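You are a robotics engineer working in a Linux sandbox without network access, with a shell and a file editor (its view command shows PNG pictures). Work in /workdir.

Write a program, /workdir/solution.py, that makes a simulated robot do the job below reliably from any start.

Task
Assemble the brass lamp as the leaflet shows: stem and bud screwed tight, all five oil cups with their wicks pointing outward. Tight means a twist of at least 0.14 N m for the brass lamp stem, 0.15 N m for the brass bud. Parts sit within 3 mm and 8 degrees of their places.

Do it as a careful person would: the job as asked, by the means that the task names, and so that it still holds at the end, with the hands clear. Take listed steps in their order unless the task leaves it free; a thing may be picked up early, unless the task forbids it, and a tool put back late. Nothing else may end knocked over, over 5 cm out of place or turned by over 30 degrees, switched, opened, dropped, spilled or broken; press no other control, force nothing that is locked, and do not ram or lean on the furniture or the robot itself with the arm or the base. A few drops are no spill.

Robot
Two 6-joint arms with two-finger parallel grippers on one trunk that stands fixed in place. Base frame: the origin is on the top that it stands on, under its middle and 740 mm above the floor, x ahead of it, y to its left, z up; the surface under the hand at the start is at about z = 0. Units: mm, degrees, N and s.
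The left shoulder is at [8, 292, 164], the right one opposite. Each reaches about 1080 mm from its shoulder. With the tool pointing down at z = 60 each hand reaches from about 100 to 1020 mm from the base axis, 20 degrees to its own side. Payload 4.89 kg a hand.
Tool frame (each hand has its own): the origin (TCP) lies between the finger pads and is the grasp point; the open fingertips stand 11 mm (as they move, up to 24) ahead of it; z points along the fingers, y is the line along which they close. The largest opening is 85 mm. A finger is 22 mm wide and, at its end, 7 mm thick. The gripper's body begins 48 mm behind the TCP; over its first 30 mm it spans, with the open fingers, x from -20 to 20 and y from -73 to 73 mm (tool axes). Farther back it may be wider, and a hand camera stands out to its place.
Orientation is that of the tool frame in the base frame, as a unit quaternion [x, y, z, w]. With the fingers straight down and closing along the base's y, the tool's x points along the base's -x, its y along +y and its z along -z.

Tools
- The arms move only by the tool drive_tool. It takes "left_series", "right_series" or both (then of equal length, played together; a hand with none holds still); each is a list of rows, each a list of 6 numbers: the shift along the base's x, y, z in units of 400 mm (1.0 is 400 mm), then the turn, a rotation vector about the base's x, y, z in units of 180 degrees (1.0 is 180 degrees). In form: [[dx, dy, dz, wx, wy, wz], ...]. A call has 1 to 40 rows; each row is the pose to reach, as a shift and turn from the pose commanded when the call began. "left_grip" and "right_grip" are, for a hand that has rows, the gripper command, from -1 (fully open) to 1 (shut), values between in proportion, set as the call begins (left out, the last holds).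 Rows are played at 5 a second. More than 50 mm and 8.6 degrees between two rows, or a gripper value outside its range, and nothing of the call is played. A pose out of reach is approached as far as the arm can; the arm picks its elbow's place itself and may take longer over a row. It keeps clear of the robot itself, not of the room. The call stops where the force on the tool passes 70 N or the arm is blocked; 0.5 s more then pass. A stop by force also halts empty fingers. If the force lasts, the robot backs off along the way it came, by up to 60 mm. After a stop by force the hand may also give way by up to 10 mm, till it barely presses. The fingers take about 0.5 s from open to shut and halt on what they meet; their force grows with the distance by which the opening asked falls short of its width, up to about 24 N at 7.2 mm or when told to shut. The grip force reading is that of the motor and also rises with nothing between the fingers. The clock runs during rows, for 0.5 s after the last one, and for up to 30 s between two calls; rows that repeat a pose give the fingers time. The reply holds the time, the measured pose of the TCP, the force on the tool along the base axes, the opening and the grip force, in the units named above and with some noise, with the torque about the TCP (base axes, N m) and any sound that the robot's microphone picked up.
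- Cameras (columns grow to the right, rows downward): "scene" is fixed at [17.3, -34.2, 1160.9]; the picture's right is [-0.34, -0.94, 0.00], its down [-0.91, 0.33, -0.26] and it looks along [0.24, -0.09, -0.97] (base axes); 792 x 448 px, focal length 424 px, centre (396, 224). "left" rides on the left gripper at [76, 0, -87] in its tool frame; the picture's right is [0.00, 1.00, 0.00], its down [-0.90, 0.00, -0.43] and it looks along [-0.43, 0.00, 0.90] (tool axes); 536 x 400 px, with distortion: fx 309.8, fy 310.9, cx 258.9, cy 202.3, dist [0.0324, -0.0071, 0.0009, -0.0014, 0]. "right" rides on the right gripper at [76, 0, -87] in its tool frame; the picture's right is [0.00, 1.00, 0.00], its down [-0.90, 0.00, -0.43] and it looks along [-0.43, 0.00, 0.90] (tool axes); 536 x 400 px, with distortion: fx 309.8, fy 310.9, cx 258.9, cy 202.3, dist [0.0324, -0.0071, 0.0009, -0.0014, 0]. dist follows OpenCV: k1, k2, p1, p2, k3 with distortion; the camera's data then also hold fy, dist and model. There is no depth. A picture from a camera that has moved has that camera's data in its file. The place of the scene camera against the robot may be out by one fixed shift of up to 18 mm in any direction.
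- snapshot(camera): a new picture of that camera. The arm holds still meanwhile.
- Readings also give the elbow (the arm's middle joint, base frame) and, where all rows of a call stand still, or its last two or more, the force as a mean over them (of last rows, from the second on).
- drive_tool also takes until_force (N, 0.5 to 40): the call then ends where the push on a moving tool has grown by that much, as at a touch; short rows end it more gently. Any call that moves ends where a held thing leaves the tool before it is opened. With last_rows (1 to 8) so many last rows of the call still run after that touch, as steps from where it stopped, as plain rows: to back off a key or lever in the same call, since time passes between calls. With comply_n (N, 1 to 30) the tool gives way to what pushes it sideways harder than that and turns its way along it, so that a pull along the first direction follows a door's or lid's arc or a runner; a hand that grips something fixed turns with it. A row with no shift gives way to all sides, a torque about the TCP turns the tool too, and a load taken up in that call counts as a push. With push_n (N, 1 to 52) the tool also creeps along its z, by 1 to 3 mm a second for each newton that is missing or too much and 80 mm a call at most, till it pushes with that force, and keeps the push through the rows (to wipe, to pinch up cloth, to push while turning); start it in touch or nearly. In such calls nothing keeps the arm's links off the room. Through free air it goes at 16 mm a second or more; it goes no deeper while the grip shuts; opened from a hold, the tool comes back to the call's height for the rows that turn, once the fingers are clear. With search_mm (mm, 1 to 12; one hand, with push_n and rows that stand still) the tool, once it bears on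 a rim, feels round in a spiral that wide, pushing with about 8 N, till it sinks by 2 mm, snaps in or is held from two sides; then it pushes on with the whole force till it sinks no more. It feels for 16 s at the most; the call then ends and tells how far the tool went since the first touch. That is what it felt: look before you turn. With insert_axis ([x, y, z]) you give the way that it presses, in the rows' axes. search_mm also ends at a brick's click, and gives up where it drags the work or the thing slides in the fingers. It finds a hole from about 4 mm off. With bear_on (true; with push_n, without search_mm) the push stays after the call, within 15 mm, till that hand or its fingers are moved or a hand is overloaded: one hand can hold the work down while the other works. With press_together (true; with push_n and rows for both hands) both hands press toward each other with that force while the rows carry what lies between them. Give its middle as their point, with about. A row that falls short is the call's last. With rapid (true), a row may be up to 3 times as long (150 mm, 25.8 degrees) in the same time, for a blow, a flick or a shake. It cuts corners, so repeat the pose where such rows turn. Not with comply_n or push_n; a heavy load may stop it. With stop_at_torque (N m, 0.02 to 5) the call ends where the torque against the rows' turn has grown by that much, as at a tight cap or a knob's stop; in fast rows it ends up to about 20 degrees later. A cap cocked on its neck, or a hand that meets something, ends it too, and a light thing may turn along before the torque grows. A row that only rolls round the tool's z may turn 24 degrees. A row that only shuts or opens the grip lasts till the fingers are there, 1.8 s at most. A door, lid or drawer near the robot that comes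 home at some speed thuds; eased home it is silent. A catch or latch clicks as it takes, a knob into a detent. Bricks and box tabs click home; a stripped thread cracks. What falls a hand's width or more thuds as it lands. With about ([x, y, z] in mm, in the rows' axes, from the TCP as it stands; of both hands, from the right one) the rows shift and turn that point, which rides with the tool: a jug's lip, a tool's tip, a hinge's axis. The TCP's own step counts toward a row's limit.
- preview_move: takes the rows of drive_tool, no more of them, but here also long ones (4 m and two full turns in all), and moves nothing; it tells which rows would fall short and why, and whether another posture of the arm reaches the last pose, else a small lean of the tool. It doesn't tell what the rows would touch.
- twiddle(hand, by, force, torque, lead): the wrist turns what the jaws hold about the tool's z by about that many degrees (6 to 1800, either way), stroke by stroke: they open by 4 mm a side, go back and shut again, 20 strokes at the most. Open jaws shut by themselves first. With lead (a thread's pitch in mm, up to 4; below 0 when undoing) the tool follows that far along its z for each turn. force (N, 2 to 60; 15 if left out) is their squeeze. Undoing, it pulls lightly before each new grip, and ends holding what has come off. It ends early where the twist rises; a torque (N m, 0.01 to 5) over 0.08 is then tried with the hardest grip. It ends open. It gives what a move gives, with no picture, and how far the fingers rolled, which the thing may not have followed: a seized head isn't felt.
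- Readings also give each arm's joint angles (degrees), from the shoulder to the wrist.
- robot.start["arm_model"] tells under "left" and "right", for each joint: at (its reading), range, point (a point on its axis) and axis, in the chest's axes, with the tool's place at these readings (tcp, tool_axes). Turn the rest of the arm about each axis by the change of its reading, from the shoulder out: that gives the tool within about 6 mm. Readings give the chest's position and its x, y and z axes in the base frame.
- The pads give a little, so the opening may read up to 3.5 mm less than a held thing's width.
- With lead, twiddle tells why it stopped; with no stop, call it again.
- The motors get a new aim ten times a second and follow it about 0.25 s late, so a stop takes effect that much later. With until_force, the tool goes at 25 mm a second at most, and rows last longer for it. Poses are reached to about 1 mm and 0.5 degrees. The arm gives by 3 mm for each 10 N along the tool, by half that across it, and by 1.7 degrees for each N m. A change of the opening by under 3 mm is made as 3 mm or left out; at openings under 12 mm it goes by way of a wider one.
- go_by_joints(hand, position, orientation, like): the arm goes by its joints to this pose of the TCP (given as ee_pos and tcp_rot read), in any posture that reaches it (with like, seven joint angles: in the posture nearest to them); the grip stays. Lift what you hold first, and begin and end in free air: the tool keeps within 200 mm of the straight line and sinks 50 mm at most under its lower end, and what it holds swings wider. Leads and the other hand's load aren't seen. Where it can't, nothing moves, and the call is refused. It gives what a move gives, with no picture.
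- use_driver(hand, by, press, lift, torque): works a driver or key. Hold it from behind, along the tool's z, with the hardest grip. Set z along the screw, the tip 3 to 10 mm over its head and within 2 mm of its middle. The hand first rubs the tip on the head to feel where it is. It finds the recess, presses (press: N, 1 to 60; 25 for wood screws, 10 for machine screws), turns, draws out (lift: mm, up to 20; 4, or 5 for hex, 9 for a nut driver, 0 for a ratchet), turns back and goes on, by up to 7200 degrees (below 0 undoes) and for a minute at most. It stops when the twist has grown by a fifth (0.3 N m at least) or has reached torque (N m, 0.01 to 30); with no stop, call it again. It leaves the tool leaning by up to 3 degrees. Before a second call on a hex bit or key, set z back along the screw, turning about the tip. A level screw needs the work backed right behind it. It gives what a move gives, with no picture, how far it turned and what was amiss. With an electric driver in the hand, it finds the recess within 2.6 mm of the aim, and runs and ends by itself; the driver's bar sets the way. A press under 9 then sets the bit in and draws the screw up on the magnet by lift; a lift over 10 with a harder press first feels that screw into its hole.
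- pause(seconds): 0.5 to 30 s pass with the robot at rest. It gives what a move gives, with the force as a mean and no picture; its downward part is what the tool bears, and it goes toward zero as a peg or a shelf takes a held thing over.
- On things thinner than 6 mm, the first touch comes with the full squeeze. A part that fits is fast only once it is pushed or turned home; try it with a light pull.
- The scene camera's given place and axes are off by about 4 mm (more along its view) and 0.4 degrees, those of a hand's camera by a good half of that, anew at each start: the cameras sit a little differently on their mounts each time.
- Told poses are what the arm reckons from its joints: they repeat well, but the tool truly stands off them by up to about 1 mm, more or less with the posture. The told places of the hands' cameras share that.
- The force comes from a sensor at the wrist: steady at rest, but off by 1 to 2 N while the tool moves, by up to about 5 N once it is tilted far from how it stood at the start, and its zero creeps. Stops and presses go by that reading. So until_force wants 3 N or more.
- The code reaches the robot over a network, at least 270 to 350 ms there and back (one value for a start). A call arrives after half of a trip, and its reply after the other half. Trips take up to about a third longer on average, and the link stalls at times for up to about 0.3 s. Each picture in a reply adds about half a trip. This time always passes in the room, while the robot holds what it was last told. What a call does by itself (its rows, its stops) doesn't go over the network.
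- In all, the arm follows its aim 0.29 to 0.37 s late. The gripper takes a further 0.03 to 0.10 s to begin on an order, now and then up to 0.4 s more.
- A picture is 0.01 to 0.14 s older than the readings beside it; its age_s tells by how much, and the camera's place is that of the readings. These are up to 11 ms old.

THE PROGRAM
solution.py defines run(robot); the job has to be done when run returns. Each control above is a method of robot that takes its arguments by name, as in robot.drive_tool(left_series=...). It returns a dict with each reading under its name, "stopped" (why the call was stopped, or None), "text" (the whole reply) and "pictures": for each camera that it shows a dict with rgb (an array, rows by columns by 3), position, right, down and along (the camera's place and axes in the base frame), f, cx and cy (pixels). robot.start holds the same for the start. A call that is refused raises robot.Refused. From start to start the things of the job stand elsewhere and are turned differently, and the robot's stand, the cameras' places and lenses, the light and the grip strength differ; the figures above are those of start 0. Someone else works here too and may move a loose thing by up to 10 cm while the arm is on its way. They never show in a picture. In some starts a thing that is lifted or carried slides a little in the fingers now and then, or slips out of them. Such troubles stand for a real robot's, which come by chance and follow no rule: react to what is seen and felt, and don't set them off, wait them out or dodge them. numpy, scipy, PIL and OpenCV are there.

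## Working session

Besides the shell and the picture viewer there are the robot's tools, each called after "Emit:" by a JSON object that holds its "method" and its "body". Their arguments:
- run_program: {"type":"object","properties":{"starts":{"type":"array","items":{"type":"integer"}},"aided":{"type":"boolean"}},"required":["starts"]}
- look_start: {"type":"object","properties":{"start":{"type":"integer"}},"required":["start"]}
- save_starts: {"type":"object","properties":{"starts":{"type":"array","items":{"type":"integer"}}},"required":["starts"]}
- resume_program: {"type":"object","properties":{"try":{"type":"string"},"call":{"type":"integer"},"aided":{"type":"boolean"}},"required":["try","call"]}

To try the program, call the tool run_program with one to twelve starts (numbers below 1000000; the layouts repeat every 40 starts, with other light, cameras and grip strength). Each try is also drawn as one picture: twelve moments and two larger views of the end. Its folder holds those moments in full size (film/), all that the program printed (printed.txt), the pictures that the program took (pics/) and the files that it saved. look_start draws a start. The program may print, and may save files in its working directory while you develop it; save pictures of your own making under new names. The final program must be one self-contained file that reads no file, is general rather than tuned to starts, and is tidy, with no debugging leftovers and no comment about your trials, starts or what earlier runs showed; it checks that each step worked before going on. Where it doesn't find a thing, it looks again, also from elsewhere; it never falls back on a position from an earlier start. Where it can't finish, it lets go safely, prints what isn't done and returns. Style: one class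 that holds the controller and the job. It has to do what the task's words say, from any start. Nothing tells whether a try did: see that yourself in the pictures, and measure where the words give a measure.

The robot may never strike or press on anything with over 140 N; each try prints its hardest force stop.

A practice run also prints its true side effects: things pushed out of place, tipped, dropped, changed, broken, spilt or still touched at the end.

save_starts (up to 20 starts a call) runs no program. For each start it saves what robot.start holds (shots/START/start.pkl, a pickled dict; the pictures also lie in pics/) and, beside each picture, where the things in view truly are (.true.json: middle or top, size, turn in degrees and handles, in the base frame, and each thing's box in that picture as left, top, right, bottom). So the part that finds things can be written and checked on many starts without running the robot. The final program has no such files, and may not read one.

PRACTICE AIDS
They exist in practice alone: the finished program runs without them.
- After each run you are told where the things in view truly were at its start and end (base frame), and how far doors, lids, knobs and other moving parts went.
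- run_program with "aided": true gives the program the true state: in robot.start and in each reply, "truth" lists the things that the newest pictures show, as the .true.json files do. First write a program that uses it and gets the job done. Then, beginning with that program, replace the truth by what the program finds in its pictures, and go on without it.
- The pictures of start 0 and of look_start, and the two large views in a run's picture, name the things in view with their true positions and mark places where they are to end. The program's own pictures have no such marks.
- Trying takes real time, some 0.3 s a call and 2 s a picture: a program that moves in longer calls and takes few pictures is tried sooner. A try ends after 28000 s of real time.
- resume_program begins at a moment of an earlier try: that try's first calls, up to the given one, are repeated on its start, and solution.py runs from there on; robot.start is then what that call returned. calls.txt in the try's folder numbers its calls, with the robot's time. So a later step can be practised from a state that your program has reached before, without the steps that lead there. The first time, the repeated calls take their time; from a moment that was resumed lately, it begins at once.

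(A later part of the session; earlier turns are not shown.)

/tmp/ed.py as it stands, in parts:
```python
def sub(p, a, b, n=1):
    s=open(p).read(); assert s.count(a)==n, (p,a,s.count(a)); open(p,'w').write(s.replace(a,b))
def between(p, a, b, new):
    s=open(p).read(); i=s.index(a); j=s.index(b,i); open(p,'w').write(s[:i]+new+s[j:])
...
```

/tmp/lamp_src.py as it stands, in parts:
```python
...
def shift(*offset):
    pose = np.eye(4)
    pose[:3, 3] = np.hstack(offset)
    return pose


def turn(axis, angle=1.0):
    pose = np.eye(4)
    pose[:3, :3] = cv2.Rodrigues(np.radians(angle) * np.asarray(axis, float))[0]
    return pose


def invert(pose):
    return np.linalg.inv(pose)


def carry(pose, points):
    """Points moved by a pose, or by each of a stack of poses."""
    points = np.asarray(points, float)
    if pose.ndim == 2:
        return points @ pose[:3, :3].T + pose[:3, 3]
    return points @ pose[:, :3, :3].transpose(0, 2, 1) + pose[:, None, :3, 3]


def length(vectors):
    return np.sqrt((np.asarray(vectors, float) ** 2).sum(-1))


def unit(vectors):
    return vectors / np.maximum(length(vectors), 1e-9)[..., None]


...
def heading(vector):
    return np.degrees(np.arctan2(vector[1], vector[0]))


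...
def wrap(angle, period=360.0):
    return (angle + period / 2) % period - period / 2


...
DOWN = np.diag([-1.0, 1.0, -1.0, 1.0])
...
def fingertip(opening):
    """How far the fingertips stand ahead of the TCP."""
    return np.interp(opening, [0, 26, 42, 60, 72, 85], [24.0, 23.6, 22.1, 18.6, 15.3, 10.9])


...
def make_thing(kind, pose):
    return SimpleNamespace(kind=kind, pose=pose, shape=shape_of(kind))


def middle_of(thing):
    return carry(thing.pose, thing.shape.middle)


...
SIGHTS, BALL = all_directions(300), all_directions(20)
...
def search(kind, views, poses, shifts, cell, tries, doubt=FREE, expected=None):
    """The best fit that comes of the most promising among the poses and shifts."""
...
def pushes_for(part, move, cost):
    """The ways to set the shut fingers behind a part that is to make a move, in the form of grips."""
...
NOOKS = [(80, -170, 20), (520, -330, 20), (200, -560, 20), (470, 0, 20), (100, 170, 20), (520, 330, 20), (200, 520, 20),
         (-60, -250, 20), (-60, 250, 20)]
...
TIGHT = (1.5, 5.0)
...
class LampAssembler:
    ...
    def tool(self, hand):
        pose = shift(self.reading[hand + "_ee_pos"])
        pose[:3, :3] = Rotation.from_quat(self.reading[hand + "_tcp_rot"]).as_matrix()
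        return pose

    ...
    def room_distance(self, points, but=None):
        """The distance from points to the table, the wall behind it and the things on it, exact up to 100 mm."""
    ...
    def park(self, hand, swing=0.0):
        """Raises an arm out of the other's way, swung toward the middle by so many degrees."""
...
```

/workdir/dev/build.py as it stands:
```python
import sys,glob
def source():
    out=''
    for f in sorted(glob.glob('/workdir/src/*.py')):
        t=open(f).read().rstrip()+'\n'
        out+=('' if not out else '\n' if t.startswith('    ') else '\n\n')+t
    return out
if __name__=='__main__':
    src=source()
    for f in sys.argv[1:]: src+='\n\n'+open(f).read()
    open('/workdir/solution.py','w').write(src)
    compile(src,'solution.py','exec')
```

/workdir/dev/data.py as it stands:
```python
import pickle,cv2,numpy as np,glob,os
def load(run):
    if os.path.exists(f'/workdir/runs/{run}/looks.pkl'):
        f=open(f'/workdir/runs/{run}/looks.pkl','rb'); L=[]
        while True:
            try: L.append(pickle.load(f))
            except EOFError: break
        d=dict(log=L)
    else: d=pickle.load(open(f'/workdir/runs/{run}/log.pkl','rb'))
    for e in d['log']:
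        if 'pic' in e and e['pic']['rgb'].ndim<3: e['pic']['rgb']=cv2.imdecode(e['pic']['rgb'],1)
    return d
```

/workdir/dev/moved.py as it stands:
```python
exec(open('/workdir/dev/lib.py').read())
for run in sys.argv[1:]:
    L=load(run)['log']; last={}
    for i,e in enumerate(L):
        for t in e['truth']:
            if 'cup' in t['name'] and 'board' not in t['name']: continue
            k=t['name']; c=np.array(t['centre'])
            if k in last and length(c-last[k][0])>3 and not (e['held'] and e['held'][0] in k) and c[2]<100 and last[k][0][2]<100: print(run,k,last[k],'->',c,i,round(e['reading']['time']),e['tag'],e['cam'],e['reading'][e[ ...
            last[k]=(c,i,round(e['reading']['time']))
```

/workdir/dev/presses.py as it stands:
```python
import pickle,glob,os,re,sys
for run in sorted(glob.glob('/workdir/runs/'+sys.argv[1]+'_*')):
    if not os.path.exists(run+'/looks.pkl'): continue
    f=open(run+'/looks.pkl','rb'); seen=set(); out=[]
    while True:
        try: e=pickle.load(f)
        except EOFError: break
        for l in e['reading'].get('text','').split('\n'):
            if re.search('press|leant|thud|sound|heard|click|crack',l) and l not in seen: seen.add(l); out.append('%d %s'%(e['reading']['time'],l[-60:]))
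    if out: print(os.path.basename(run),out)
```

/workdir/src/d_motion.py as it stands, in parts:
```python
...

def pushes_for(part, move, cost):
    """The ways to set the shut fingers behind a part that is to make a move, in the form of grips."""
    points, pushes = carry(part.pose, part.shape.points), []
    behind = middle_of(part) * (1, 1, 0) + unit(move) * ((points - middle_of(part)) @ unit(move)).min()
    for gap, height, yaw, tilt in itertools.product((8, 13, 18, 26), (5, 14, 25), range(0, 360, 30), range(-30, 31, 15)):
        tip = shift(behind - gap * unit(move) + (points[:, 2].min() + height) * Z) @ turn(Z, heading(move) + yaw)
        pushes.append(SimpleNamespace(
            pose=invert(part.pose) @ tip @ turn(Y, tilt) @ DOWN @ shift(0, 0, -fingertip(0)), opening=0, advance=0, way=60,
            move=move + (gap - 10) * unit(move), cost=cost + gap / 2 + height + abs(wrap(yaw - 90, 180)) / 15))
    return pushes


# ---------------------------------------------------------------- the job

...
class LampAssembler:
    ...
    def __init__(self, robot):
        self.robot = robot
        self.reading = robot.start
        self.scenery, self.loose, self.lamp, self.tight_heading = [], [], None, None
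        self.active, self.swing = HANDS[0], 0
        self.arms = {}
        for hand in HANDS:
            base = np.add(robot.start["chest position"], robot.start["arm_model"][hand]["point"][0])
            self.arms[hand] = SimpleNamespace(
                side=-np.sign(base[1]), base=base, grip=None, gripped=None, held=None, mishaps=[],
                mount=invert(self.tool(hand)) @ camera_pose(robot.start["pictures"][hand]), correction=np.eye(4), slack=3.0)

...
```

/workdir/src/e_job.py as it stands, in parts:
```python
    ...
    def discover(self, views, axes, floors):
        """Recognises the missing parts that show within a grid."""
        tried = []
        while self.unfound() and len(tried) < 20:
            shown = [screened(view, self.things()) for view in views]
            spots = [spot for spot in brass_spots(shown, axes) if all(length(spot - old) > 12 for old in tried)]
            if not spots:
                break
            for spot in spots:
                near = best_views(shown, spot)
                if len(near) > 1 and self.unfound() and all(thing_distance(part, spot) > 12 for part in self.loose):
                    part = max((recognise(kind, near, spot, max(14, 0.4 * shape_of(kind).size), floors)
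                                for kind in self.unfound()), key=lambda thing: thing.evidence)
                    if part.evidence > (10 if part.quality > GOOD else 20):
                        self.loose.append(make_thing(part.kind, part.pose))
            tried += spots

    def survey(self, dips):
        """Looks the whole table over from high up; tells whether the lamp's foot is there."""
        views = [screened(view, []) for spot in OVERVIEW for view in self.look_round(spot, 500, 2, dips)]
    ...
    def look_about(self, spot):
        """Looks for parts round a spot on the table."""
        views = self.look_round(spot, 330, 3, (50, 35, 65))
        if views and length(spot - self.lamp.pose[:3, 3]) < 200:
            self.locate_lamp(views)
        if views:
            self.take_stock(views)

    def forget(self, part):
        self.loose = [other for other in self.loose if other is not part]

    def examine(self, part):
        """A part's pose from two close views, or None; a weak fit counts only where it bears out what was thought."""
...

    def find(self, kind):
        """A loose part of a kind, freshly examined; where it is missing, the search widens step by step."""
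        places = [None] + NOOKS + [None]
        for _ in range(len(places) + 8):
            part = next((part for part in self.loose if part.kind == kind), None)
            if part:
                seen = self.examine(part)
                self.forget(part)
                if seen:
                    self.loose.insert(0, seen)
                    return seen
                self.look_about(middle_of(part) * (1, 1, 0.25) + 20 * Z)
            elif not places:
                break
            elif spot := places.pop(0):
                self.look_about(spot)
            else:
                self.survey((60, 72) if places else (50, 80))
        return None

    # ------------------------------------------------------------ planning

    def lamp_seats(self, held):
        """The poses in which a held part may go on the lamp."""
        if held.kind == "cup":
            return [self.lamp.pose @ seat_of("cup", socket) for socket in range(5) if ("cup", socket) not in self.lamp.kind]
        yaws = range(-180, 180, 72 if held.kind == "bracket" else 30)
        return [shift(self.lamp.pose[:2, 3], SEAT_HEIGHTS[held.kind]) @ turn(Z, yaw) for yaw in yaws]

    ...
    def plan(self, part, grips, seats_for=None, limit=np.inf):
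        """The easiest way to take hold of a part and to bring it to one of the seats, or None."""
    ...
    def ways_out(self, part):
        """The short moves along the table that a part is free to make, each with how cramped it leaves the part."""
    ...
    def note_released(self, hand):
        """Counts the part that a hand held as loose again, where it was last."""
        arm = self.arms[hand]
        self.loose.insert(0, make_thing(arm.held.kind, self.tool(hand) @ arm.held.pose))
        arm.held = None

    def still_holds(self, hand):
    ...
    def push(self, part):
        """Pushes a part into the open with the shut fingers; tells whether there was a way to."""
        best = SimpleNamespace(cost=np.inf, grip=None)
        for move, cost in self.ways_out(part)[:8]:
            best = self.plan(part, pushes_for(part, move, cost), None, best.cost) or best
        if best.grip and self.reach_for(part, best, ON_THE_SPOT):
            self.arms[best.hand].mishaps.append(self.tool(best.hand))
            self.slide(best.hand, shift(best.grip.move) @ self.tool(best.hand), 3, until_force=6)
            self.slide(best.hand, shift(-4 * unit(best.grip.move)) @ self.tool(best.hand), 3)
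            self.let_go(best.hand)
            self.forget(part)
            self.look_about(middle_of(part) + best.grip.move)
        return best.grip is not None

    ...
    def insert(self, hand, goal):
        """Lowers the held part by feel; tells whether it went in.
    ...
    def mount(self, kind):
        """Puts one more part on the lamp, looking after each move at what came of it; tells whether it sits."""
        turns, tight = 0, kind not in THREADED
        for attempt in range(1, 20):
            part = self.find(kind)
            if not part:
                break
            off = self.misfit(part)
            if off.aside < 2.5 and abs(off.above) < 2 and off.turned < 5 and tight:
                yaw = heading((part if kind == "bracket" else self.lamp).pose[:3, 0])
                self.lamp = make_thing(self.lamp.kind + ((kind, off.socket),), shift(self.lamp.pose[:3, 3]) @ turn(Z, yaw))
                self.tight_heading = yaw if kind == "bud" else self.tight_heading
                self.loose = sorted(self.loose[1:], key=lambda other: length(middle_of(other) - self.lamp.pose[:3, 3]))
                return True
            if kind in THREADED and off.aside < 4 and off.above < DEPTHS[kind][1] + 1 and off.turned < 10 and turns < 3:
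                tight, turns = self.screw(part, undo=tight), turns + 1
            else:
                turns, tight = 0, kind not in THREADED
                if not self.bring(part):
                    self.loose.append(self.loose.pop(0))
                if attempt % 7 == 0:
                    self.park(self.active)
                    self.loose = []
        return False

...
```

```bash
cd /workdir; grep -H SABOT runs/032_*/trace.txt | sed 's/runs.032_//; s/.trace.txt//; s/ = False//' | cut -c1-120 | awk '{$3="";$4=""; print}' | tr '\n' ';'; echo; python3 dev/tight.py 032; python3 dev/presses.py 032; python3 dev/moved.py $(cd runs; ls -d 032_*) | grep -E "foot|board|leaflet" | cut -c1-200; python3 dev/brief.py 032_start96 430 1300 | grep -v "plan: None" | cut -c1-150 | head -70
```

```text
start110: 151   drop stem at [304.2 154.8 95.6];start110: 443   drop bracket at [366.6 325.4 238.6];start110: 575   drop bud at [304.4 79.2 174.7];start110:1226 104   cup at [ 176.3 -106.5 171.2];start110:1282 109   cup at [284.6 15.4 210. ];start80: 150   drop stem at [275.5 92.3 93.5];start80: 425   drop bracket at [341.4 308.2 195.5];start80: 558   drop bud at [276.2 55.2 175.2];start80: 923   drop cup at [ 320.5 -129.2 208.5];start80: 982   drop cup at [356.4 1.1 210. ];start83: 151   drop stem at [282.9 -45.7 64.5];start83: 441   drop bracket at [310.6 -30.1 232.4];start83: 540   drop bud at [314.7 5.1 184.2];start83: 934   drop cup at [ 330.4 -295.2 151.6];start83: 999   drop cup at [ 248.4 -122.1 226.6];start85: 153   drop stem at [337.7 54.2 64.8];start85: 439   drop bracket at [354.7 225.9 239.8];start85: 566   drop bud at [298.9 68.4 174.7];start85:1100 99   cup at [ 329.8 -194.1 111.5];start85:1162 104   cup at [455.7 -17.9 180.7];start92: 148   drop stem at [233.9 196.5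 84. ];start92: 426   drop bracket at [373.5 170.6 244.5];start92: 564   drop bud at [327.6 112.4 192.6];start92: 976   drop cup at [ 267.6 -202.6 152.2];start92:1038 93   cup at [ 326.5 -252.4 209.7];start96: 153   drop stem at [280.9 156.4 103.9];start96: 417   drop bracket at [357.6 284.1 239. ];start96: 543   drop bud at [292. 169.2 191.8];start99: 152   drop stem at [251.9 418.3 76.2];start99: 428   drop bracket at [365. 359.4 232.8];start99: 546   drop bud at [301.2 231.4 179.7];start99:1201 143   cup at [331.8 -96.2 191.8];start99:1256 148   cup at [ 518.4 -102.9 197. ];
032_start110 n4 t1068 0,0,0 | end (0, 0, 0)
032_start80 n4 t761 -1,0,0 | end (-1, 0, 0)
032_start83 n3 t778 -2,-,- | n4 t788 -2,0,0 | end (-2, 0, 0)
032_start85 n3 t931 -2,-,- | n4 t944 -2,0,0 | end (-2, 0, 0)
032_start92 n3 t788 -2,-,- | n4 t799 -2,0,0 | end (-2, 0, 0)
032_start96  | end (0, None, None)
032_start99 n3 t941 -2,-,- | n4 t951 -2,0,0 | end (-2, 0, 0)
032_start80 brass lamp foot (array([277.,  55.,  24.]), 54, 555) -> [288.  62.  24.] 55 573 look_round right [198.5, -55.3, 147.5]
032_start80 brass lamp foot (array([288.,  62.,  24.]), 102, 1063) -> [287.  68.  24.] 103 1101 look_round right [183.0, -58.7, 106.0]
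032_start83 brass lamp foot (array([283., -47.,  24.]), 19, 159) -> [312. -33.  24.] 20 173 look_round left [398.2, 31.4, 192.2]
032_start85 brass lamp foot (array([338.,  54.,  24.]), 19, 161) -> [302.  66.  24.] 20 175 look_round left [160.3, 127.1, 190.7]
442 look_about = None
455 examine = bracket[357.2 284.3 20.8] L4.3 Y25.0 <err [-1.1 0.5 6.8] 0>
455 plan: plan(left sw0 cost 0 pitch 0 w30 op48 lamp_seats)
491 insert = True  touch 158.4
502 examine = bracket[290.2 48.7 121. ] L0.0 Y36.1 <err [-0.8 -0.2 0. ] 0>
502 misfit: socket 0 aside 0.5 above -0.0 turned 0.0
522 examine = bud[208.3 363.4 18.6] L0.0 Y6.3 <err [-0.7 0.4 -1.4]>
522 plan: plan(right sw0 cost 11 pitch -15 w26 op44 lamp_seats)
543 SABOTAGE drop bud = False at [292. 169.2 191.8]
547 choose_seat: None
554 examine = None
554 > look_about [291.7 169.2 73.6]
570 look_about = None
584 examine = bud[274.9 196.1 12.5] L89.5 Y-86.8 <truth [253.0, 196.0, 13.0] tilt 88>
584 > push bud[274.9 196.1 12.5] L89.5 Y-86.8 <truth [253.0, 196.0, 13.0] tilt 88>
584 plan: push(right sw0 cost 37 move [7.2 -27. 0. ])
614 > look_about [259.3 169.8 12.7]
632 look_about = None
632 push = True
643 examine = bud[277. 191.6 11.4] L88.0 Y50.4 <truth [256.0, 191.0, 12.0] tilt 88>
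643 > push bud[277. 191.6 11.4] L88.0 Y50.4 <truth [256.0, 191.0, 12.0] tilt 88>
643 plan: push(left sw0 cost 41 move [-0. -28. 0.])
643 plan: push(left sw0 cost 40 move [14. -24.2 0. ])
643 plan: push(left sw0 cost 40 move [7.2 -27. 0. ])
643 plan: push(left sw0 cost 39 move [-7.2 -27. 0. ])
674 > look_about [247. 162.9 12.2]
691 look_about = None
691 push = True
707 examine = bud[277. 197.8 12.1] L89.6 Y-85.6 <truth [255.0, 197.0, 13.0] tilt 89>
707 > push bud[277. 197.8 12.1] L89.6 Y-85.6 <truth [255.0, 197.0, 13.0] tilt 89>
707 plan: push(left sw0 cost 44 move [-0. -28. 0.])
707 plan: push(left sw0 cost 42 move [7.2 -27. 0. ])
707 plan: push(left sw0 cost 42 move [14. -24.2 0. ])
707 plan: push(left sw0 cost 42 move [19.8 -19.8 0. ])
736 > look_about [274. 176.8 12.3]  touch 48.5
754 look_about = None
754 push = True
768 examine = bud[283.6 197. 11.8] L88.9 Y-78.0 <truth [262.0, 195.0, 13.0] tilt 89>
768 > push bud[283.6 197. 11.8] L88.9 Y-78.0 <truth [262.0, 195.0, 13.0] tilt 89>
768 plan: push(left sw0 cost 43 move [7.2 -27. 0. ])
768 plan: push(left sw0 cost 42 move [14. -24.2 0. ])
806 > look_about [275. 170. 12.2]  touch 48.7
819 look_about = None
819 push = True
835 examine = bud[288.5 191.5 10.8] L87.2 Y-29.8 <truth [267.0, 188.0, 12.0] tilt 88>
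835 > push bud[288.5 191.5 10.8] L87.2 Y-29.8 <truth [267.0, 188.0, 12.0] tilt 88>
835 plan: push(left sw0 cost 44 move [14. -24.2 0. ])
835 plan: push(left sw0 cost 44 move [19.8 -19.8 0. ])
835 plan: push(left sw0 cost 44 move [-7.2 -27. 0. ])
835 plan: push(left sw0 cost 42 move [-14. -24.2 0. ])
835 plan: push(left sw0 cost 41 move [-19.8 -19.8 0. ])
870 > look_about [246.3 167.9 12. ]
888 look_about = None
888 push = True
901 examine = bud[288.7 191.6 11.4] L88.5 Y-72.4 <truth [267.0, 188.0, 12.0] tilt 88>
901 > push bud[288.7 191.6 11.4] L88.5 Y-72.4 <truth [267.0, 188.0, 12.0] tilt 88>
901 plan: push(left sw0 cost 44 move [14. -24.2 0. ])
901 plan: push(left sw0 cost 44 move [19.8 -19.8 0. ])
901 plan: push(left sw0 cost 42 move [24.2 -14. 0. ])
935 > look_about [290.5 173.6 12. ]
948 look_about = None
948 push = True
985 > look_about (80,-170,20)
1014 look_about = None
1014 > look_about (520,-330,20)
1030 look_about = None
1030 > look_about (200,-560,20)
1064 look_about = None
1064 > look_about (470,0,20)
1079 look_about = None
```

```bash
cd /workdir; python3 dev/brief.py 032_start80 130 640 | grep -v "plan: None" | cut -c1-170 | head -60; grep -n "70 N\|passed" runs/032_start80/trace.txt | cut -c1-250
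```

```text
150 SABOTAGE drop stem = False at [275.5 92.3 93.5]
154 choose_seat: None
161 examine = None
161 > look_about [275.5 92.5 58.5]
175 look_about = None
188 examine = stem[278.5 146.5 12. ] L65.3 Y5.2 <truth [289.0, 200.0, 38.0] tilt 65>
188 plan: plan(left sw0 cost 11 pitch -30 w30 op48 lamp_seats)
224 insert = True  touch 118.7
236 examine = stem[277.6 54.9 41.4] L0.1 Y-88.3 <err [-0.4 0.9 0.4]>
236 misfit: socket 0 aside 0.1 above 5.4 turned 0.1
236 plan: plan(left sw0 cost 0 pitch 0 w30 op48 )
367 twiddle 532.0
380 twiddle 1.0
384 screw = True
392 examine = stem[276.5 55.5 36.2] L0.0 Y-94.7 <err [-0.5 0.5 0.2]>
392 misfit: socket 0 aside 0.2 above 0.3 turned 0.1
403 examine = bracket[340.8 307.4 19.7] L0.1 Y34.7 <err [-0.6 0.5 -0.3] -0>
403 plan: plan(left sw0 cost 0 pitch 0 w30 op48 lamp_seats)
425 SABOTAGE drop bracket = False at [341.4 308.2 195.5]
428 choose_seat: None
435 examine = None
435 > look_about [341.7 308.1 72.2]
449 look_about = None
462 examine = bracket[340.7 307.2 19.6] L0.1 Y32.7 <err [-0.7 0.5 -0.4] -0>
462 plan: plan(left sw0 cost 0 pitch 0 w30 op48 lamp_seats)
506 insert = True  touch 173.9 169.5 157.8
517 examine = bracket[275.9 55.5 120.8] L0.1 Y35.9 <err [-0.1 1.6 -0.2] -0>
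517 misfit: socket 0 aside 0.6 above -0.3 turned 0.1
536 examine = bud[212.1 348.9 21.2] L0.0 Y-2.4 <err [0.1 -0.1 1.2]>
536 plan: plan(right sw0 cost 11 pitch -15 w26 op44 lamp_seats)
558 SABOTAGE drop bud = False at [276.2 55.2 175.2]
562 play (right, [3], 0) = False | [281.0, 52.4, 214.1] F [2.1, -5.8, 18.5] op 8.0
564 play (right, [3]) = False | [281.1, 52.8, 214.4] F [0.9, -12.7, 36.9] op 7.6
   ... 5 failed moves
567 put_on_lamp = False
568 play (right, [8]) = False | [288.8, 51.3, 215.2] F [-0.6, 0.1, -0.9] op 8.8 stop); the commanded pose is now the measured one
568 travel (right, pose[410.8 26.5 76.7] tilt 15, None) = False | [288.8, 51.3, 215.2] F [-0.6, 0.1, -0.9] op 8.8 stop); the comma
581 examine = None
581 > look_about [197.3 -60. 37.2]
604 look_about = None
616 examine = bud[287.2 62.7 152.5] L0.0 Y-8.8 <err [-0.8 0.7 0.5]>
616 misfit: socket 0 aside 0.5 above 5.7 turned 0.1
616 plan: plan(left sw0 cost 0 pitch 0 w26 op44 )
```

```bash
cd /workdir; f(){ python3 dev/brief.py 032_start$1 $2 $3 | grep -v -E "plan: None|look_about = |> look_about \[|choose_seat|twiddle|misfit|plan: push" | cut -c1-140; echo; }; f 83 145 230; awk '$1>=151 && $1<=175' runs/032_start83/trace.txt | cut -c1-200 | head -24; f 85 150 250; f 85 560 800;  f 110 430 900
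```

```text
151 SABOTAGE drop stem = False at [282.9 -45.7 64.5]
157 track_held = False
157 sight_seat: None
159 track_held = False
159 sight_seat: None
159 put_on_lamp = False
179 examine = None  touch 104.6
206 examine = stem[402. 22.2 0.2] L0.0 Y-1.7 <err [-0. 1.2 0.2]>
206 plan: plan(left sw0 cost 1 pitch 0 w30 op48 lamp_seats)

 151   37    SABOTAGE drop stem = False at [282.9 -45.7  64.5]
 153   37    set_jaws (left, 37.7) = None | [282.0, -45.8, 142.6] F [0.4, 0.5, 0.3] op 38.1 
 155   37    set_jaws (left, 0) = None | [282.2, -45.7, 142.7] F [1.1, 0.7, 0.4] op 27.9 
 155   37    choose_seat () = pose[282.6 -45.8  36. ] tilt 180
 157   37    look #18 left pose[281.  -45.3 142.5] tilt 0
 157   37    > track_held left, view
 157   37     fit = stem[45.4  0.  63.5] lean 144.3 yaw 144.6 q 0.09 e -27
 157   38     track () = stem[45.4  0.3 67.8] lean 152.2 yaw 146.6 q 0.21 e 18
 157   38    track_held = False
 157   38    sight_seat () = None
 157   38    choose_seat () = pose[282.6 -45.8  36. ] tilt 180
 159   38    look #19 left pose[280.6 -45.2 142.8] tilt 0
 159   38    > track_held left, view
 159   38     fit = stem[45.5 -0.2 63.4] lean 144.2 yaw 144.4 q 0.10 e -23
 159   38     track () = stem[45.5  0.1 68.6] lean 154.6 yaw 147.1 q 0.22 e 21
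 159   38    track_held = False
 159   38    sight_seat () = None
 159   38   put_on_lamp = False
 159   38   > put_down left
 159   38    choose_seat () = pose[410.  30.   0.] tilt 180
 167   38    play (left, [27]) = False | [408.1, 28.2, 104.6] F [0.3, 0.3, -2.4] op 27.6 es on the row's line, as far along as the tool got
 168   38    set_jaws (left, 48) = None | [408.1, 28.2, 104.6] F [0.3, 0.3, 0.1] op 48.0 
 171   38   put_down = None
 171   38  bring = True
153 SABOTAGE drop stem = False at [337.7 54.2 64.8]
158 track_held = False
158 sight_seat: None
161 track_held = False
161 sight_seat: None
161 put_on_lamp = False
180 examine = None  touch 102.9
207 examine = stem[168.9 121.4 -0. ] L0.0 Y-1.0 <err [-1.1 0.4 -0. ]>
207 plan: plan(left sw0 cost 2 pitch 0 w30 op48 lamp_seats)
240 insert = True  touch 119.3

566 SABOTAGE drop bud = False at [298.9 68.4 174.7]
577 examine = None
620 > look_about (80,-170,20)
640 > look_about (520,-330,20)
655 > look_about (200,-560,20)
687 > look_about (470,0,20)
702 > look_about (100,170,20)
741 examine = bud[-2.9 269.6 11.7] L87.5 Y-44.9 <truth [-18.0, 254.0, 13.0] tilt 88>
741 plan: plan(left sw0 cost 59 pitch 75 w26 op44 lamp_seats)
775 insert = True  touch 178.2
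790 examine = bud[299.2 68.2 152.3] L0.0 Y-5.8 <err [-0.8 0.2 0.3]>
790 plan: plan(left sw0 cost 2 pitch 0 w26 op44 )

443 SABOTAGE drop bracket = False at [366.6 325.4 238.6]
454 examine = None
480 examine = bracket[366. 325.3 19.6] L0.1 Y18.5 <err [-0.1 0.2 -0.4] -0>
480 plan: plan(left sw0 cost 0 pitch 0 w30 op48 lamp_seats)
523 insert = True  touch 182.5 183.5 160.6
534 examine = bracket[305. 78.7 120.6] L0.1 Y-36.0 <err [0. 0.7 -0.4] -0>
553 examine = bud[210.5 423. 19. ] L0.0 Y-4.8 <err [0.5 -0. -1. ]>
553 plan: plan(left sw0 cost 14 pitch -30 w26 op44 lamp_seats)
575 SABOTAGE drop bud = False at [304.4 79.2 174.7]
578 play (left, [3], 0) = False | [302.2, 70.0, 211.0] F [-4.1, -8.5, 13.8] op 11.2
580 play (left, [3]) = False | [302.3, 69.8, 211.0] F [-9.3, -12.3, 28.6] op 11.2
   ... 5 failed moves
588 examine = None
638 > look_about (80,-170,20)
659 > look_about (520,-330,20)
673 > look_about (200,-560,20)
705 > look_about (470,0,20)
720 > look_about (100,170,20)
744 > look_about (520,330,20)
765 > look_about (200,520,20)
791 > look_about (-60,-250,20)
831 > look_about (-60,250,20)
```

```bash
cd /workdir; f(){ python3 dev/brief.py 032_start$1 $2 $3 | grep -v -E "plan: None|look_about = |> look_about \[|choose_seat|twiddle|misfit|plan: push" | cut -c1-140; echo; }; f 110 831 960; f 99 540 830; f 92 145 200; f 92 560 660; python3 dev/moved.py 032_start110 032_start99 | grep bud | cut -c1-160; cat > /tmp/a8.py <<'E'
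exec(open('/workdir/dev/lib.py').read())
for run,t0,t1 in (('032_start110',578,900),('032_start96',945,1300)):
    L=load(run)['log']
    print(run,[(i,round(e['reading']['time']),[t['centre'] for t in e['truth'] if t['name'].endswith('bud')]) for i,e in enumerate(L) if t0<e['reading']['time']<t1 and any(t['name'].endswith('bud') for t in e['truth'])])
E
python3 /tmp/a8.py | cut -c1-1500
```

```text
831 > look_about (-60,250,20)
918 examine = bud[305.7 79.3 152.2] L0.0 Y-1.0 <err [-0.3 0.3 0.2]>
918 plan: plan(right sw0 cost 0 pitch 0 w26 op44 )

546 SABOTAGE drop bud = False at [301.2 231.4 179.7]
556 examine = None
591 examine = bud[231.6 340.7 11.6] L87.8 Y-31.1 <truth [253.0, 347.0, 13.0] tilt 88>
591 > push bud[231.6 340.7 11.6] L87.8 Y-31.1 <truth [253.0, 347.0, 13.0] tilt 88>
652 push = True
680 examine = bud[225.8 337.4 10.9] L86.7 Y-55.7 <truth [247.0, 339.0, 13.0] tilt 88>
680 > push bud[225.8 337.4 10.9] L86.7 Y-55.7 <truth [247.0, 339.0, 13.0] tilt 88>
739 push = True
760 examine = bud[226. 327.6 11.1] L89.5 Y-82.2 <truth [248.0, 330.0, 12.0] tilt 88>
760 plan: plan(left sw0 cost 70 pitch -60 w26 op37 lamp_seats)
792 insert = True  touch 182.8
804 examine = bud[288.6 202.8 151.6] L0.0 Y-1.8 <err [0.6 -0.2 -0.4]>
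804 plan: plan(left sw0 cost 0 pitch 0 w26 op44 )

148 SABOTAGE drop stem = False at [233.9 196.5 84. ]
155 play (left, [8]) = False | [336.6, 0.8, 142.4] F [0.3, -0.3, 1.1] op 0.0 e tool; the commanded pose is now the measured one
155 travel (left, pose[336.9 1.4 143.2] tilt 0, None) = False | [336.6, 0.8, 142.4] F [0.3, -0.3, 1.1] op 0.0 e tool; the commande
163 examine = None
196 examine = stem[399.9 164.8 14.1] L90.1 Y49.5 <truth [445.0, 126.0, 15.0] tilt 90>
196 plan: plan(left sw0 cost 53 pitch -75 w30 op48 lamp_seats)

564 SABOTAGE drop bud = False at [327.6 112.4 192.6]
575 examine = None
603 examine = bud[326.4 110.3 -0.5] L0.0 Y6.0 <err [1.4 -0.7 -0.5]>
603 plan: plan(left sw0 cost 3 pitch -15 w26 op44 lamp_seats)
643 insert = True  touch 188.0 188.2 183.8
654 examine = bud[336. 2.5 152.3] L0.0 Y-42.3 <err [1. -0.5 0.3]>
654 plan: plan(left sw0 cost 3 pitch 0 w26 op44 )

032_start99 brass bud (array([253., 347.,  13.]), 64, 617) -> [247. 339.  13.] 65 635 look_round left [161.4, 250.7, 214.2]
032_start99 brass bud (array([247., 339.,  13.]), 70, 707) -> [248. 330.  12.] 71 724 look_round right [350.2, 274.5, 214.2]
032_start110 [(55, 583, [[306.0, 79.0, 174.0]]), (56, 588, [[306.0, 79.0, 174.0]]), (57, 592, [[306.0, 79.0, 174.0]]), (58, 597, [[306.0, 79.0, 174.0]]), (59, 604, [[306.0, 79.0, 174.0]]), (60, 611, [[306.0, 79.0, 174.0]]), (61, 618, [[306.0, 79.0, 174.0]]), (62, 621, [[306.0, 79.0, 174.0]]), (63, 626, [[306.0, 79.0, 174.0]]), (64, 630, [[306.0, 79.0, 174.0]]), (65, 638, [[306.0, 79.0, 174.0]]), (66, 646, [[306.0, 79.0, 174.0]]), (67, 650, [[306.0, 79.0, 174.0]]), (68, 659, [[306.0, 79.0, 174.0]]), (69, 663, [[306.0, 79.0, 174.0]]), (70, 667, [[306.0, 79.0, 174.0]]), (71, 673, [[306.0, 79.0, 174.0]]), (72, 677, [[306.0, 79.0, 174.0]]), (73, 692, [[306.0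, 79.0, 174.0]]), (74, 705, [[306.0, 79.0, 174.0]]), (75, 711, [[306.0, 79.0, 174.0]]), (76, 716, [[306.0, 79.0, 174.0]]), (77, 720, [[306.0, 79.0, 174.0]]), (78, 730, [[306.0, 79.0, 174.0]]), (79, 739, [[306.0, 79.0, 174.0]]), (80, 744, [[306.0, 79.0, 174.0]]), (81, 751, [[306.0, 79.0, 174.0]]), (82, 757, [[306.0, 79.0, 174.0]]), (83, 765, [[306.0, 79.0, 174.0]]), (84, 775, [[306.0, 79.0, 174.0]]), (85, 780, [[306.0, 79.0, 174.0]]), (86, 791, [[306.0, 79.0, 174.0]]), (87, 797, [[306.0, 79.0, 174.0]]), (88, 819, [[306.0, 79.0, 174.0]]), (89, 831, [[306.0, 79.0, 174.0]]), (90, 852, [[306.0, 79.0, 174.0]]), (91, 866, [[306.0, 79.0, 174.0]]), (92, 870, [[306.0, 79.0, 174.0]]), (93, 877, [[306.0, 79.0, 174.0]]), (94, 882, [[306.0, 79.0, 174.0]]), (95, 886, [[306.0, 79.0, 174.0]]), (96, 891, [[306.0, 79.0, 174.0]]), (97, 896, [[306.
032_start96 [(95, 948, [[278.0, 185.0, 12.0]]), (96, 958, [[278.0, 185.0, 12.0]]), (97, 964, [[278.0, 185.0, 12.0]]), (98, 968, [[278.0, 185.0, 12.0]]), (99, 973, [[278.0, 185.0, 12.0]]), (100, 977, [[278.0, 185.0, 12.0]]), (101, 985, [[278.0, 185.0, 12.0]]), (102, 1000, [[278.0, 185.0, 12.0]]), (103, 1005, [[278.0, 185.0, 12.0]]), (104, 1014, [[278.0, 185.0, 12.0]]), (105, 1020, [[278.0, 185.0, 12.0]]), (106, 1024, [[278.0, 185.0, 12.0]]), (107, 1030, [[278.0, 185.0, 12.0]]), (108, 1036, [[278.0, 185.0, 12.0]]), (109, 1051, [[278.0, 185.0, 12.0]]), (110, 1064, [[278.0, 185.0, 12.0]]), (111, 1070, [[278.0, 185.0, 12.0]]), (112, 1076, [[278.0, 185.0, 12.0]]), (113, 1079, [[278.0, 185.0, 12.0]]), (114, 1090, [[278.0, 185.0, 12.0]]), (115, 1099, [[278.0, 185.0, 12.0]]), (116, 1103, [[278.0, 185.0, 12.0]]), (117, 1109, [[278.0, 185.0, 12.0]]), (118, 1115, [[278.0, 185.0, 12.0]]), (119, 1124, [[278.0, 185.0, 12.0]]), (120, 1133, [[278.0, 185.0, 12.0]]),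 (121, 1138, [[278.0, 185.0, 12.0]]), (122, 1150, [[278.0, 185.0, 12.0]]), (123, 1156, [[278.0, 185.0, 12.0]]), (124, 1178, [[278.0, 185.0, 12.0]]), (125, 1190, [[278.0, 185.0, 12.0]]), (126, 1212, [[278.0, 185.0, 12.0]]), (127, 1225, [[278.0, 185.0, 12.0]]), (128, 1230, [[278.0, 185.0, 12.0]]), (129, 1239, [[278.0, 185.0, 12.0]]), (130, 1244, [[278.0, 185.0, 12.0]]), (131, 1248, [[278.0, 185.0, 12.0]]), (132, 1252, [[278.0, 185.0, 12.0]]), (133, 1255, [[278.0, 185.0, 12.0]]), (134, 1264, [[278.0, 185.0, 12.0]])]
```

```bash
cd /workdir; awk '$1>=940 && $1<=1075' runs/032_start96/trace.txt | grep -E "recognise|take_stock|look_about|survey|look #" | cut -c1-150 | head -64; echo;  awk '$1>=585 && $1<=622' runs/032_start110/trace.txt | cut -c1-150 | head -40
```

```text
 943  173     look #94 left pose[189.  210.8 214.2] tilt 23
 948  173     look #95 left pose[298.  120.9 236.2] tilt 8
 948  174     > take_stock [3]
 948  175      recognise () = bud[298.7 191.1  11. ] lean 86.6 yaw -66.3 q 0.33 e 32 <truth [278.0, 185.0, 12.0] tilt 88>
 948  176      recognise () = cup[280.1 210.8  11.9] lean 78.4 yaw -171.3 q 0.09 e -18 <err [-140.   290.3   11.9] -80>
 948  177     take_stock = None
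 948  177    look_about = None
 956  177   > survey (60,72)
 958  177    look #96 left pose[271.7 105.6 386. ] tilt 13
 964  177    look #97 left pose[241.2 309.2 409.5] tilt 1
 968  177    look #98 left pose[378.4  54.7 385.4] tilt 12
 973  177    look #99 left pose[221.6 -79.7 410. ] tilt 1
 977  177    look #100 left pose[ 273.8 -246.   385.9] tilt 13
 985  177    look #101 right pose[ 287.2 -476.8  409.6] tilt 0
 985  180    > take_stock [6]
 985  181     recognise () = bud[ 240.9 -113.1   15.4] lean 42.3 yaw -2.3 q 0.22 e 10 <truth [278.0, 185.0, 12.0] tilt 88>
 985  182     recognise () = cup[ 235.3 -125.    -2.8] lean 4.4 yaw -100.7 q 0.27 e 52 <err [ 2.4 -1.4 -2.8] 1>
 985  182     recognise () = bud[ 337.9 -257.4   22.7] lean 46.3 yaw 4.7 q 0.19 e 5 <truth [278.0, 185.0, 12.0] tilt 88>
 985  183     recognise () = cup[ 330.3 -245.     6.7] lean 0.0 yaw 178.5 q 0.31 e 68 <err [-0.2  0.  -2.3] -2>
 985  184     recognise () = bud[431.1 -70.2  14.1] lean 48.1 yaw -4.4 q 0.26 e 19 <truth [278.0, 185.0, 12.0] tilt 88>
 985  185     recognise () = cup[420.2 -80.2  -4.3] lean 0.0 yaw -87.2 q 0.25 e 44 <err [ 0.1 -0.7 -4.3] 4>
 985  185     recognise () = bud[ 510.8 -357.3    7.4] lean 42.3 yaw -9.5 q 0.13 e -6 <truth [278.0, 185.0, 12.0] tilt 88>
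 985  186     recognise () = cup[ 491.  -351.2   -3. ] lean 47.5 yaw -48.8 q 0.21 e 16 <truth [497.0, -363.0, 9.0] tilt 47>
 985  187     recognise () = bud[298.8 191.2  15.9] lean 92.5 yaw -83.8 q 0.19 e 5 <truth [278.0, 185.0, 12.0] tilt 88>
 985  188     recognise () = cup[275.4 200.8  35.4] lean 128.0 yaw 160.8 q 0.12 e -8 <err [-144.7  280.3   35.4] -108>
 985  189    take_stock = None
 985  189   survey = True
 985  189   > look_about (80,-170,20)
1000  189    look #102 right pose[ 121.6 -203.2  242.7] tilt 7
1005  189    look #103 right pose[  54.2 -216.3  242.8] tilt 8
1014  189    look #104 left pose[134.5 -77.2 222.3] tilt 23
1014  189    > take_stock [3]
1014  190     recognise () = bud[  69.1 -137.8   36. ] lean 112.7 yaw 59.7 q 0.20 e 7 <truth [278.0, 185.0, 12.0] tilt 88>
1014  191     recognise () = cup[  61.9 -129.     0.6] lean 8.3 yaw -114.5 q 0.30 e 61 <err [ 1.8 -3.   0.6] 4>
1014  191    take_stock = None
1014  191   look_about = None
1014  191   > look_about (520,-330,20)
1020  191    look #105 left pose[ 465.8 -235.7  222.8] tilt 23
1024  192    look #106 left pose[ 416.5 -368.2  222.1] tilt 23
1030  192    look #107 left pose[ 546.8 -285.5  244. ] tilt 7
1030  192    > take_stock [3]
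1030  192     recognise () = bud[ 484.9 -373.9    8.7] lean 39.1 yaw -9.2 q 0.14 e -4 <truth [278.0, 185.0, 12.0] tilt 88>
1030  194     recognise () = cup[ 488.7 -351.3    1. ] lean 47.0 yaw -51.1 q 0.33 e 56 <truth [497.0, -363.0, 9.0] tilt 47>
1030  194    take_stock = None
1030  194   look_about = None
1030  194   > look_about (200,-560,20)
1036  194    look #108 left pose[ 254.  -467.5  222.1] tilt 23
1051  194    look #109 right pose[ 250.3 -577.4  242.9] tilt 8
1064  194    look #110 right pose[ 159.8 -594.9  243.2] tilt 8
1064  194    > take_stock [3]
1064  195    take_stock = None
1064  195   look_about = None
1064  195   > look_about (470,0,20)
1070  195    look #111 right pose[ 489.2 -107.3  222.2] tilt 23

 588   66    look #56 left pose[308.8  79.1 329.7] tilt 15
 588   66    track () = lamp3[305.1  79.3   0.1] lean 0.2 yaw -35.9 q 0.33 e 383 <err [-0.9  0.3  0.1]>
 588   67    recognise () = bud[299.3  50.  242.4] lean 117.0 yaw 7.8 q 0.05 e -13 <err [ -6.7 -29.   90.4]>
 588   67   examine = None
 588   67   > look_about [306.4  81.3  82.5]
 592   67    look #57 left pose[203.  118.3 283.7] tilt 22
 597   67    look #58 left pose[385.9 220.7 249.1] tilt 37
 604   67    look #59 right pose[384.1 -55.1 248.9] tilt 38
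 604   69    track () = lamp3[305.7  79.4  -0.3] lean 0.2 yaw -36.0 q 0.39 e 618 <err [-0.3  0.4 -0.3]>
 604   69    > take_stock [3]
 604   70     recognise () = bud[124.6 -15.3   9.5] lean 59.5 yaw 2.5 q 0.26 e 9 <err [-181.4  -94.3 -142.5]>
 604   71     recognise () = cup[149.1 -16.4  -1.8] lean 0.0 yaw 124.3 q 0.42 e 74 <err [-1.5  1.3 -1.8] -1>
 604   71    take_stock = None
 604   71   look_about = None
 604   71   > survey (60,72)
 611   71    look #60 right pose[326.8 106.  383.7] tilt 13
 618   71    look #61 left pose[339.7 330.  410.3] tilt 1
 621   71    look #62 left pose[378.7  58.4 385.3] tilt 13
```

```bash
cd /workdir; cp -r src /tmp/src_032; python3 - <<'E'
exec(open('/tmp/ed.py').read())
between(M,'def pushes_for(','# ---------------------------------------------------------------- the job','''def pushes_for(part, move, cost, room_distance):
    """The ways to set the shut fingers behind a part that is to make a move, in the form of grips."""
    points, pushes = carry(part.pose, part.shape.points), []
    lane = shift(middle_of(part)[:2], points[:, 2].min()) @ turn(Z, heading(move))
    along, across, up = carry(invert(lane), points).T
    for aside, height, gap in itertools.product(range(-42, 43, 7), (5, 14, 25), (8, 13, 18, 26)):
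        in_the_way = np.abs(across - aside) < 4
        if not (up[in_the_way] > height + 8).any():
            continue
        tip = lane @ shift(along[in_the_way].min() - gap, aside, height)
        if room_distance(carry(tip, 7 * BALL * (1, 1, 0)), part).min() > TIGHT[0]:
            pushes += [SimpleNamespace(
                pose=invert(part.pose) @ tip @ turn(Z, yaw) @ turn(Y, tilt) @ DOWN @ shift(0, 0, -fingertip(0)),
                opening=0, advance=0, way=60, move=move + (gap - 10) * unit(move),
                cost=cost + gap / 2 + height + 2 * abs(aside) + abs(wrap(yaw - 90, 180)) / 15)
                for yaw, tilt in itertools.product(range(0, 360, 30), range(-30, 31, 15))]
    return pushes


''')
sub(J,'''        for move, cost in self.ways_out(part)[:8]:
            best = self.plan(part, pushes_for(part, move, cost), None, best.cost) or best
''','''        for move, cost in self.ways_out(part):
            pushes = pushes_for(part, move, cost, self.room_distance) if cost < best.cost else []
            best = pushes and self.plan(part, pushes, None, best.cost) or best
''')
sub(J,'''        """Counts the part that a hand held as loose again, where it was last."""
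        arm = self.arms[hand]
        self.loose.insert(0, make_thing(arm.held.kind, self.tool(hand) @ arm.held.pose))
        arm.held = None
''','''        """Counts the part that a hand held as loose again, on whatever is below it."""
        arm = self.arms[hand]
        pose = self.tool(hand) @ arm.held.pose
        while (gap := self.room_distance(carry(pose, arm.held.shape.points)).min()) > 3:
            pose = shift(0, 0, -min(gap, 50) / 2) @ pose
        self.loose.insert(0, make_thing(arm.held.kind, pose))
        arm.held = None
''')
sub(J,'''                        self.loose.append(make_thing(part.kind, part.pose))
            tried += spots
''','''                        self.loose.append(make_thing(part.kind, part.pose))
                    else:
                        self.unexplained.append(spot)
            tried += spots
''')
sub(M,"self.scenery, self.loose, self.lamp, self.tight_heading = [], [], None, None","self.scenery, self.loose, self.unexplained = [], [], []\n        self.lamp, self.tight_heading = None, None")
between(J,'    def find(self, kind):','    # ------------------------------------------------------------ planning','''    def find(self, kind):
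        """A loose part of a kind, freshly examined; where it is missing, the search widens step by step.

        It takes in the part's last place, any brass that wasn't recognised, the whole table and its nooks.
        """
        places, visited = [None] + NOOKS + [None], []
        for _ in range(len(places) + 20):
            part = next((part for part in self.loose if part.kind == kind), None)
            self.unexplained = [spot for spot in self.unexplained if all(length(spot - old) > 30 for old in visited)]
            if part:
                seen = self.examine(part)
                self.forget(part)
                if seen:
                    self.loose.insert(0, seen)
                    return seen
                self.look_about(middle_of(part))
            elif self.unexplained and len(visited) < 8:
                visited.append(self.unexplained.pop())
                self.look_about(visited[-1])
            elif not places:
                break
            elif spot := places.pop(0):
                self.look_about(spot)
            else:
                self.survey((60, 72) if places else (50, 80))
        return None

''')
sub(J,'''                    self.park(self.active)
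                    self.loose = []
''','''                    self.loose = [other for other in self.loose if other.kind == kind]
                    self.survey((72, 60))
''')
E
cat /tmp/ed.py; sed -n '/def insert/,/def bring/p' src/e_job.py | head -5; cat > /tmp/a9.py <<'E'
exec(open('/workdir/dev/lib.py').read())
import re,collections
out=collections.defaultdict(list)
for run in sorted(glob.glob('/workdir/runs/0[23][01279]_*')):
    if not os.path.exists(run+'/trace.txt'): continue
    lines=open(run+'/trace.txt').read().split('\n'); slid=False
    for n,l in enumerate(lines):
        m=re.search(r'> pick (\w+)',l)
        if m: slid=False; kind=m.group(1)
        if re.search(r'track \(\) = (cup|bud|stem|bracket)',l) and kind!='bud': slid=True
        m=re.search(r'> insert (\w+), pose(\[.*?\])',l)
        if m and not slid:
            z=float(m.group(2)[1:-1].split()[2]); pts=[]; k=n+1
            while 'insert = ' not in lines[k]:
                mm=re.search(r'\| (\[.*?\])',lines[k])
                if mm: pts.append(eval(mm.group(1))[2]-z)
                k+=1
            if pts: out[kind+' last'].append(pts[-1])
            if len(pts)>1: out[kind+' miss']+=[np.median(pts[:-1])]
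for k in sorted(out): print(k,len(out[k]),np.percentile(out[k],[0,5,25,50,75,95,100]))
E
python3 /tmp/a9.py
```

```text
def sub(p, a, b, n=1):
    s=open(p).read(); assert s.count(a)==n, (p,a,s.count(a)); open(p,'w').write(s.replace(a,b))
def between(p, a, b, new):
    s=open(p).read(); i=s.index(a); j=s.index(b,i); open(p,'w').write(s[:i]+new+s[j:])
G,S,V,M,J=['/workdir/src/'+f for f in ('a_geometry.py','b_shapes.py','c_vision.py','d_motion.py','e_job.py')]
    def insert(self, hand, goal):
        """Lowers the held part by feel; tells whether it went in.

        Where it meets a rim it tries again close by: first the way that the rim pushes it, then round the lowest touch.
        """
bracket last 30 [-0.3  -0.26 -0.1   0.1   0.28  1.05 12.9 ]
bracket miss 16 [ 6.5  11.49 16.85 23.   23.3  23.89 24.6 ]
bud last 39 [4.1  4.29 4.7  5.2  5.8  7.04 9.1 ]
bud miss 20 [ 7.8   8.27  8.8   9.2   9.94 10.62 11.1 ]
cup last 139 [-1.   -0.51 -0.2   0.2   0.5   1.21  8.2 ]
cup miss 46 [ 2.2   4.54  9.1   9.63 10.04 11.12 11.6 ]
stem last 11 [4.5  4.6  4.85 5.5  5.65 6.4  6.8 ]
stem miss 3 [10.35 10.47 10.95 11.55 11.7  11.82 11.85]
```

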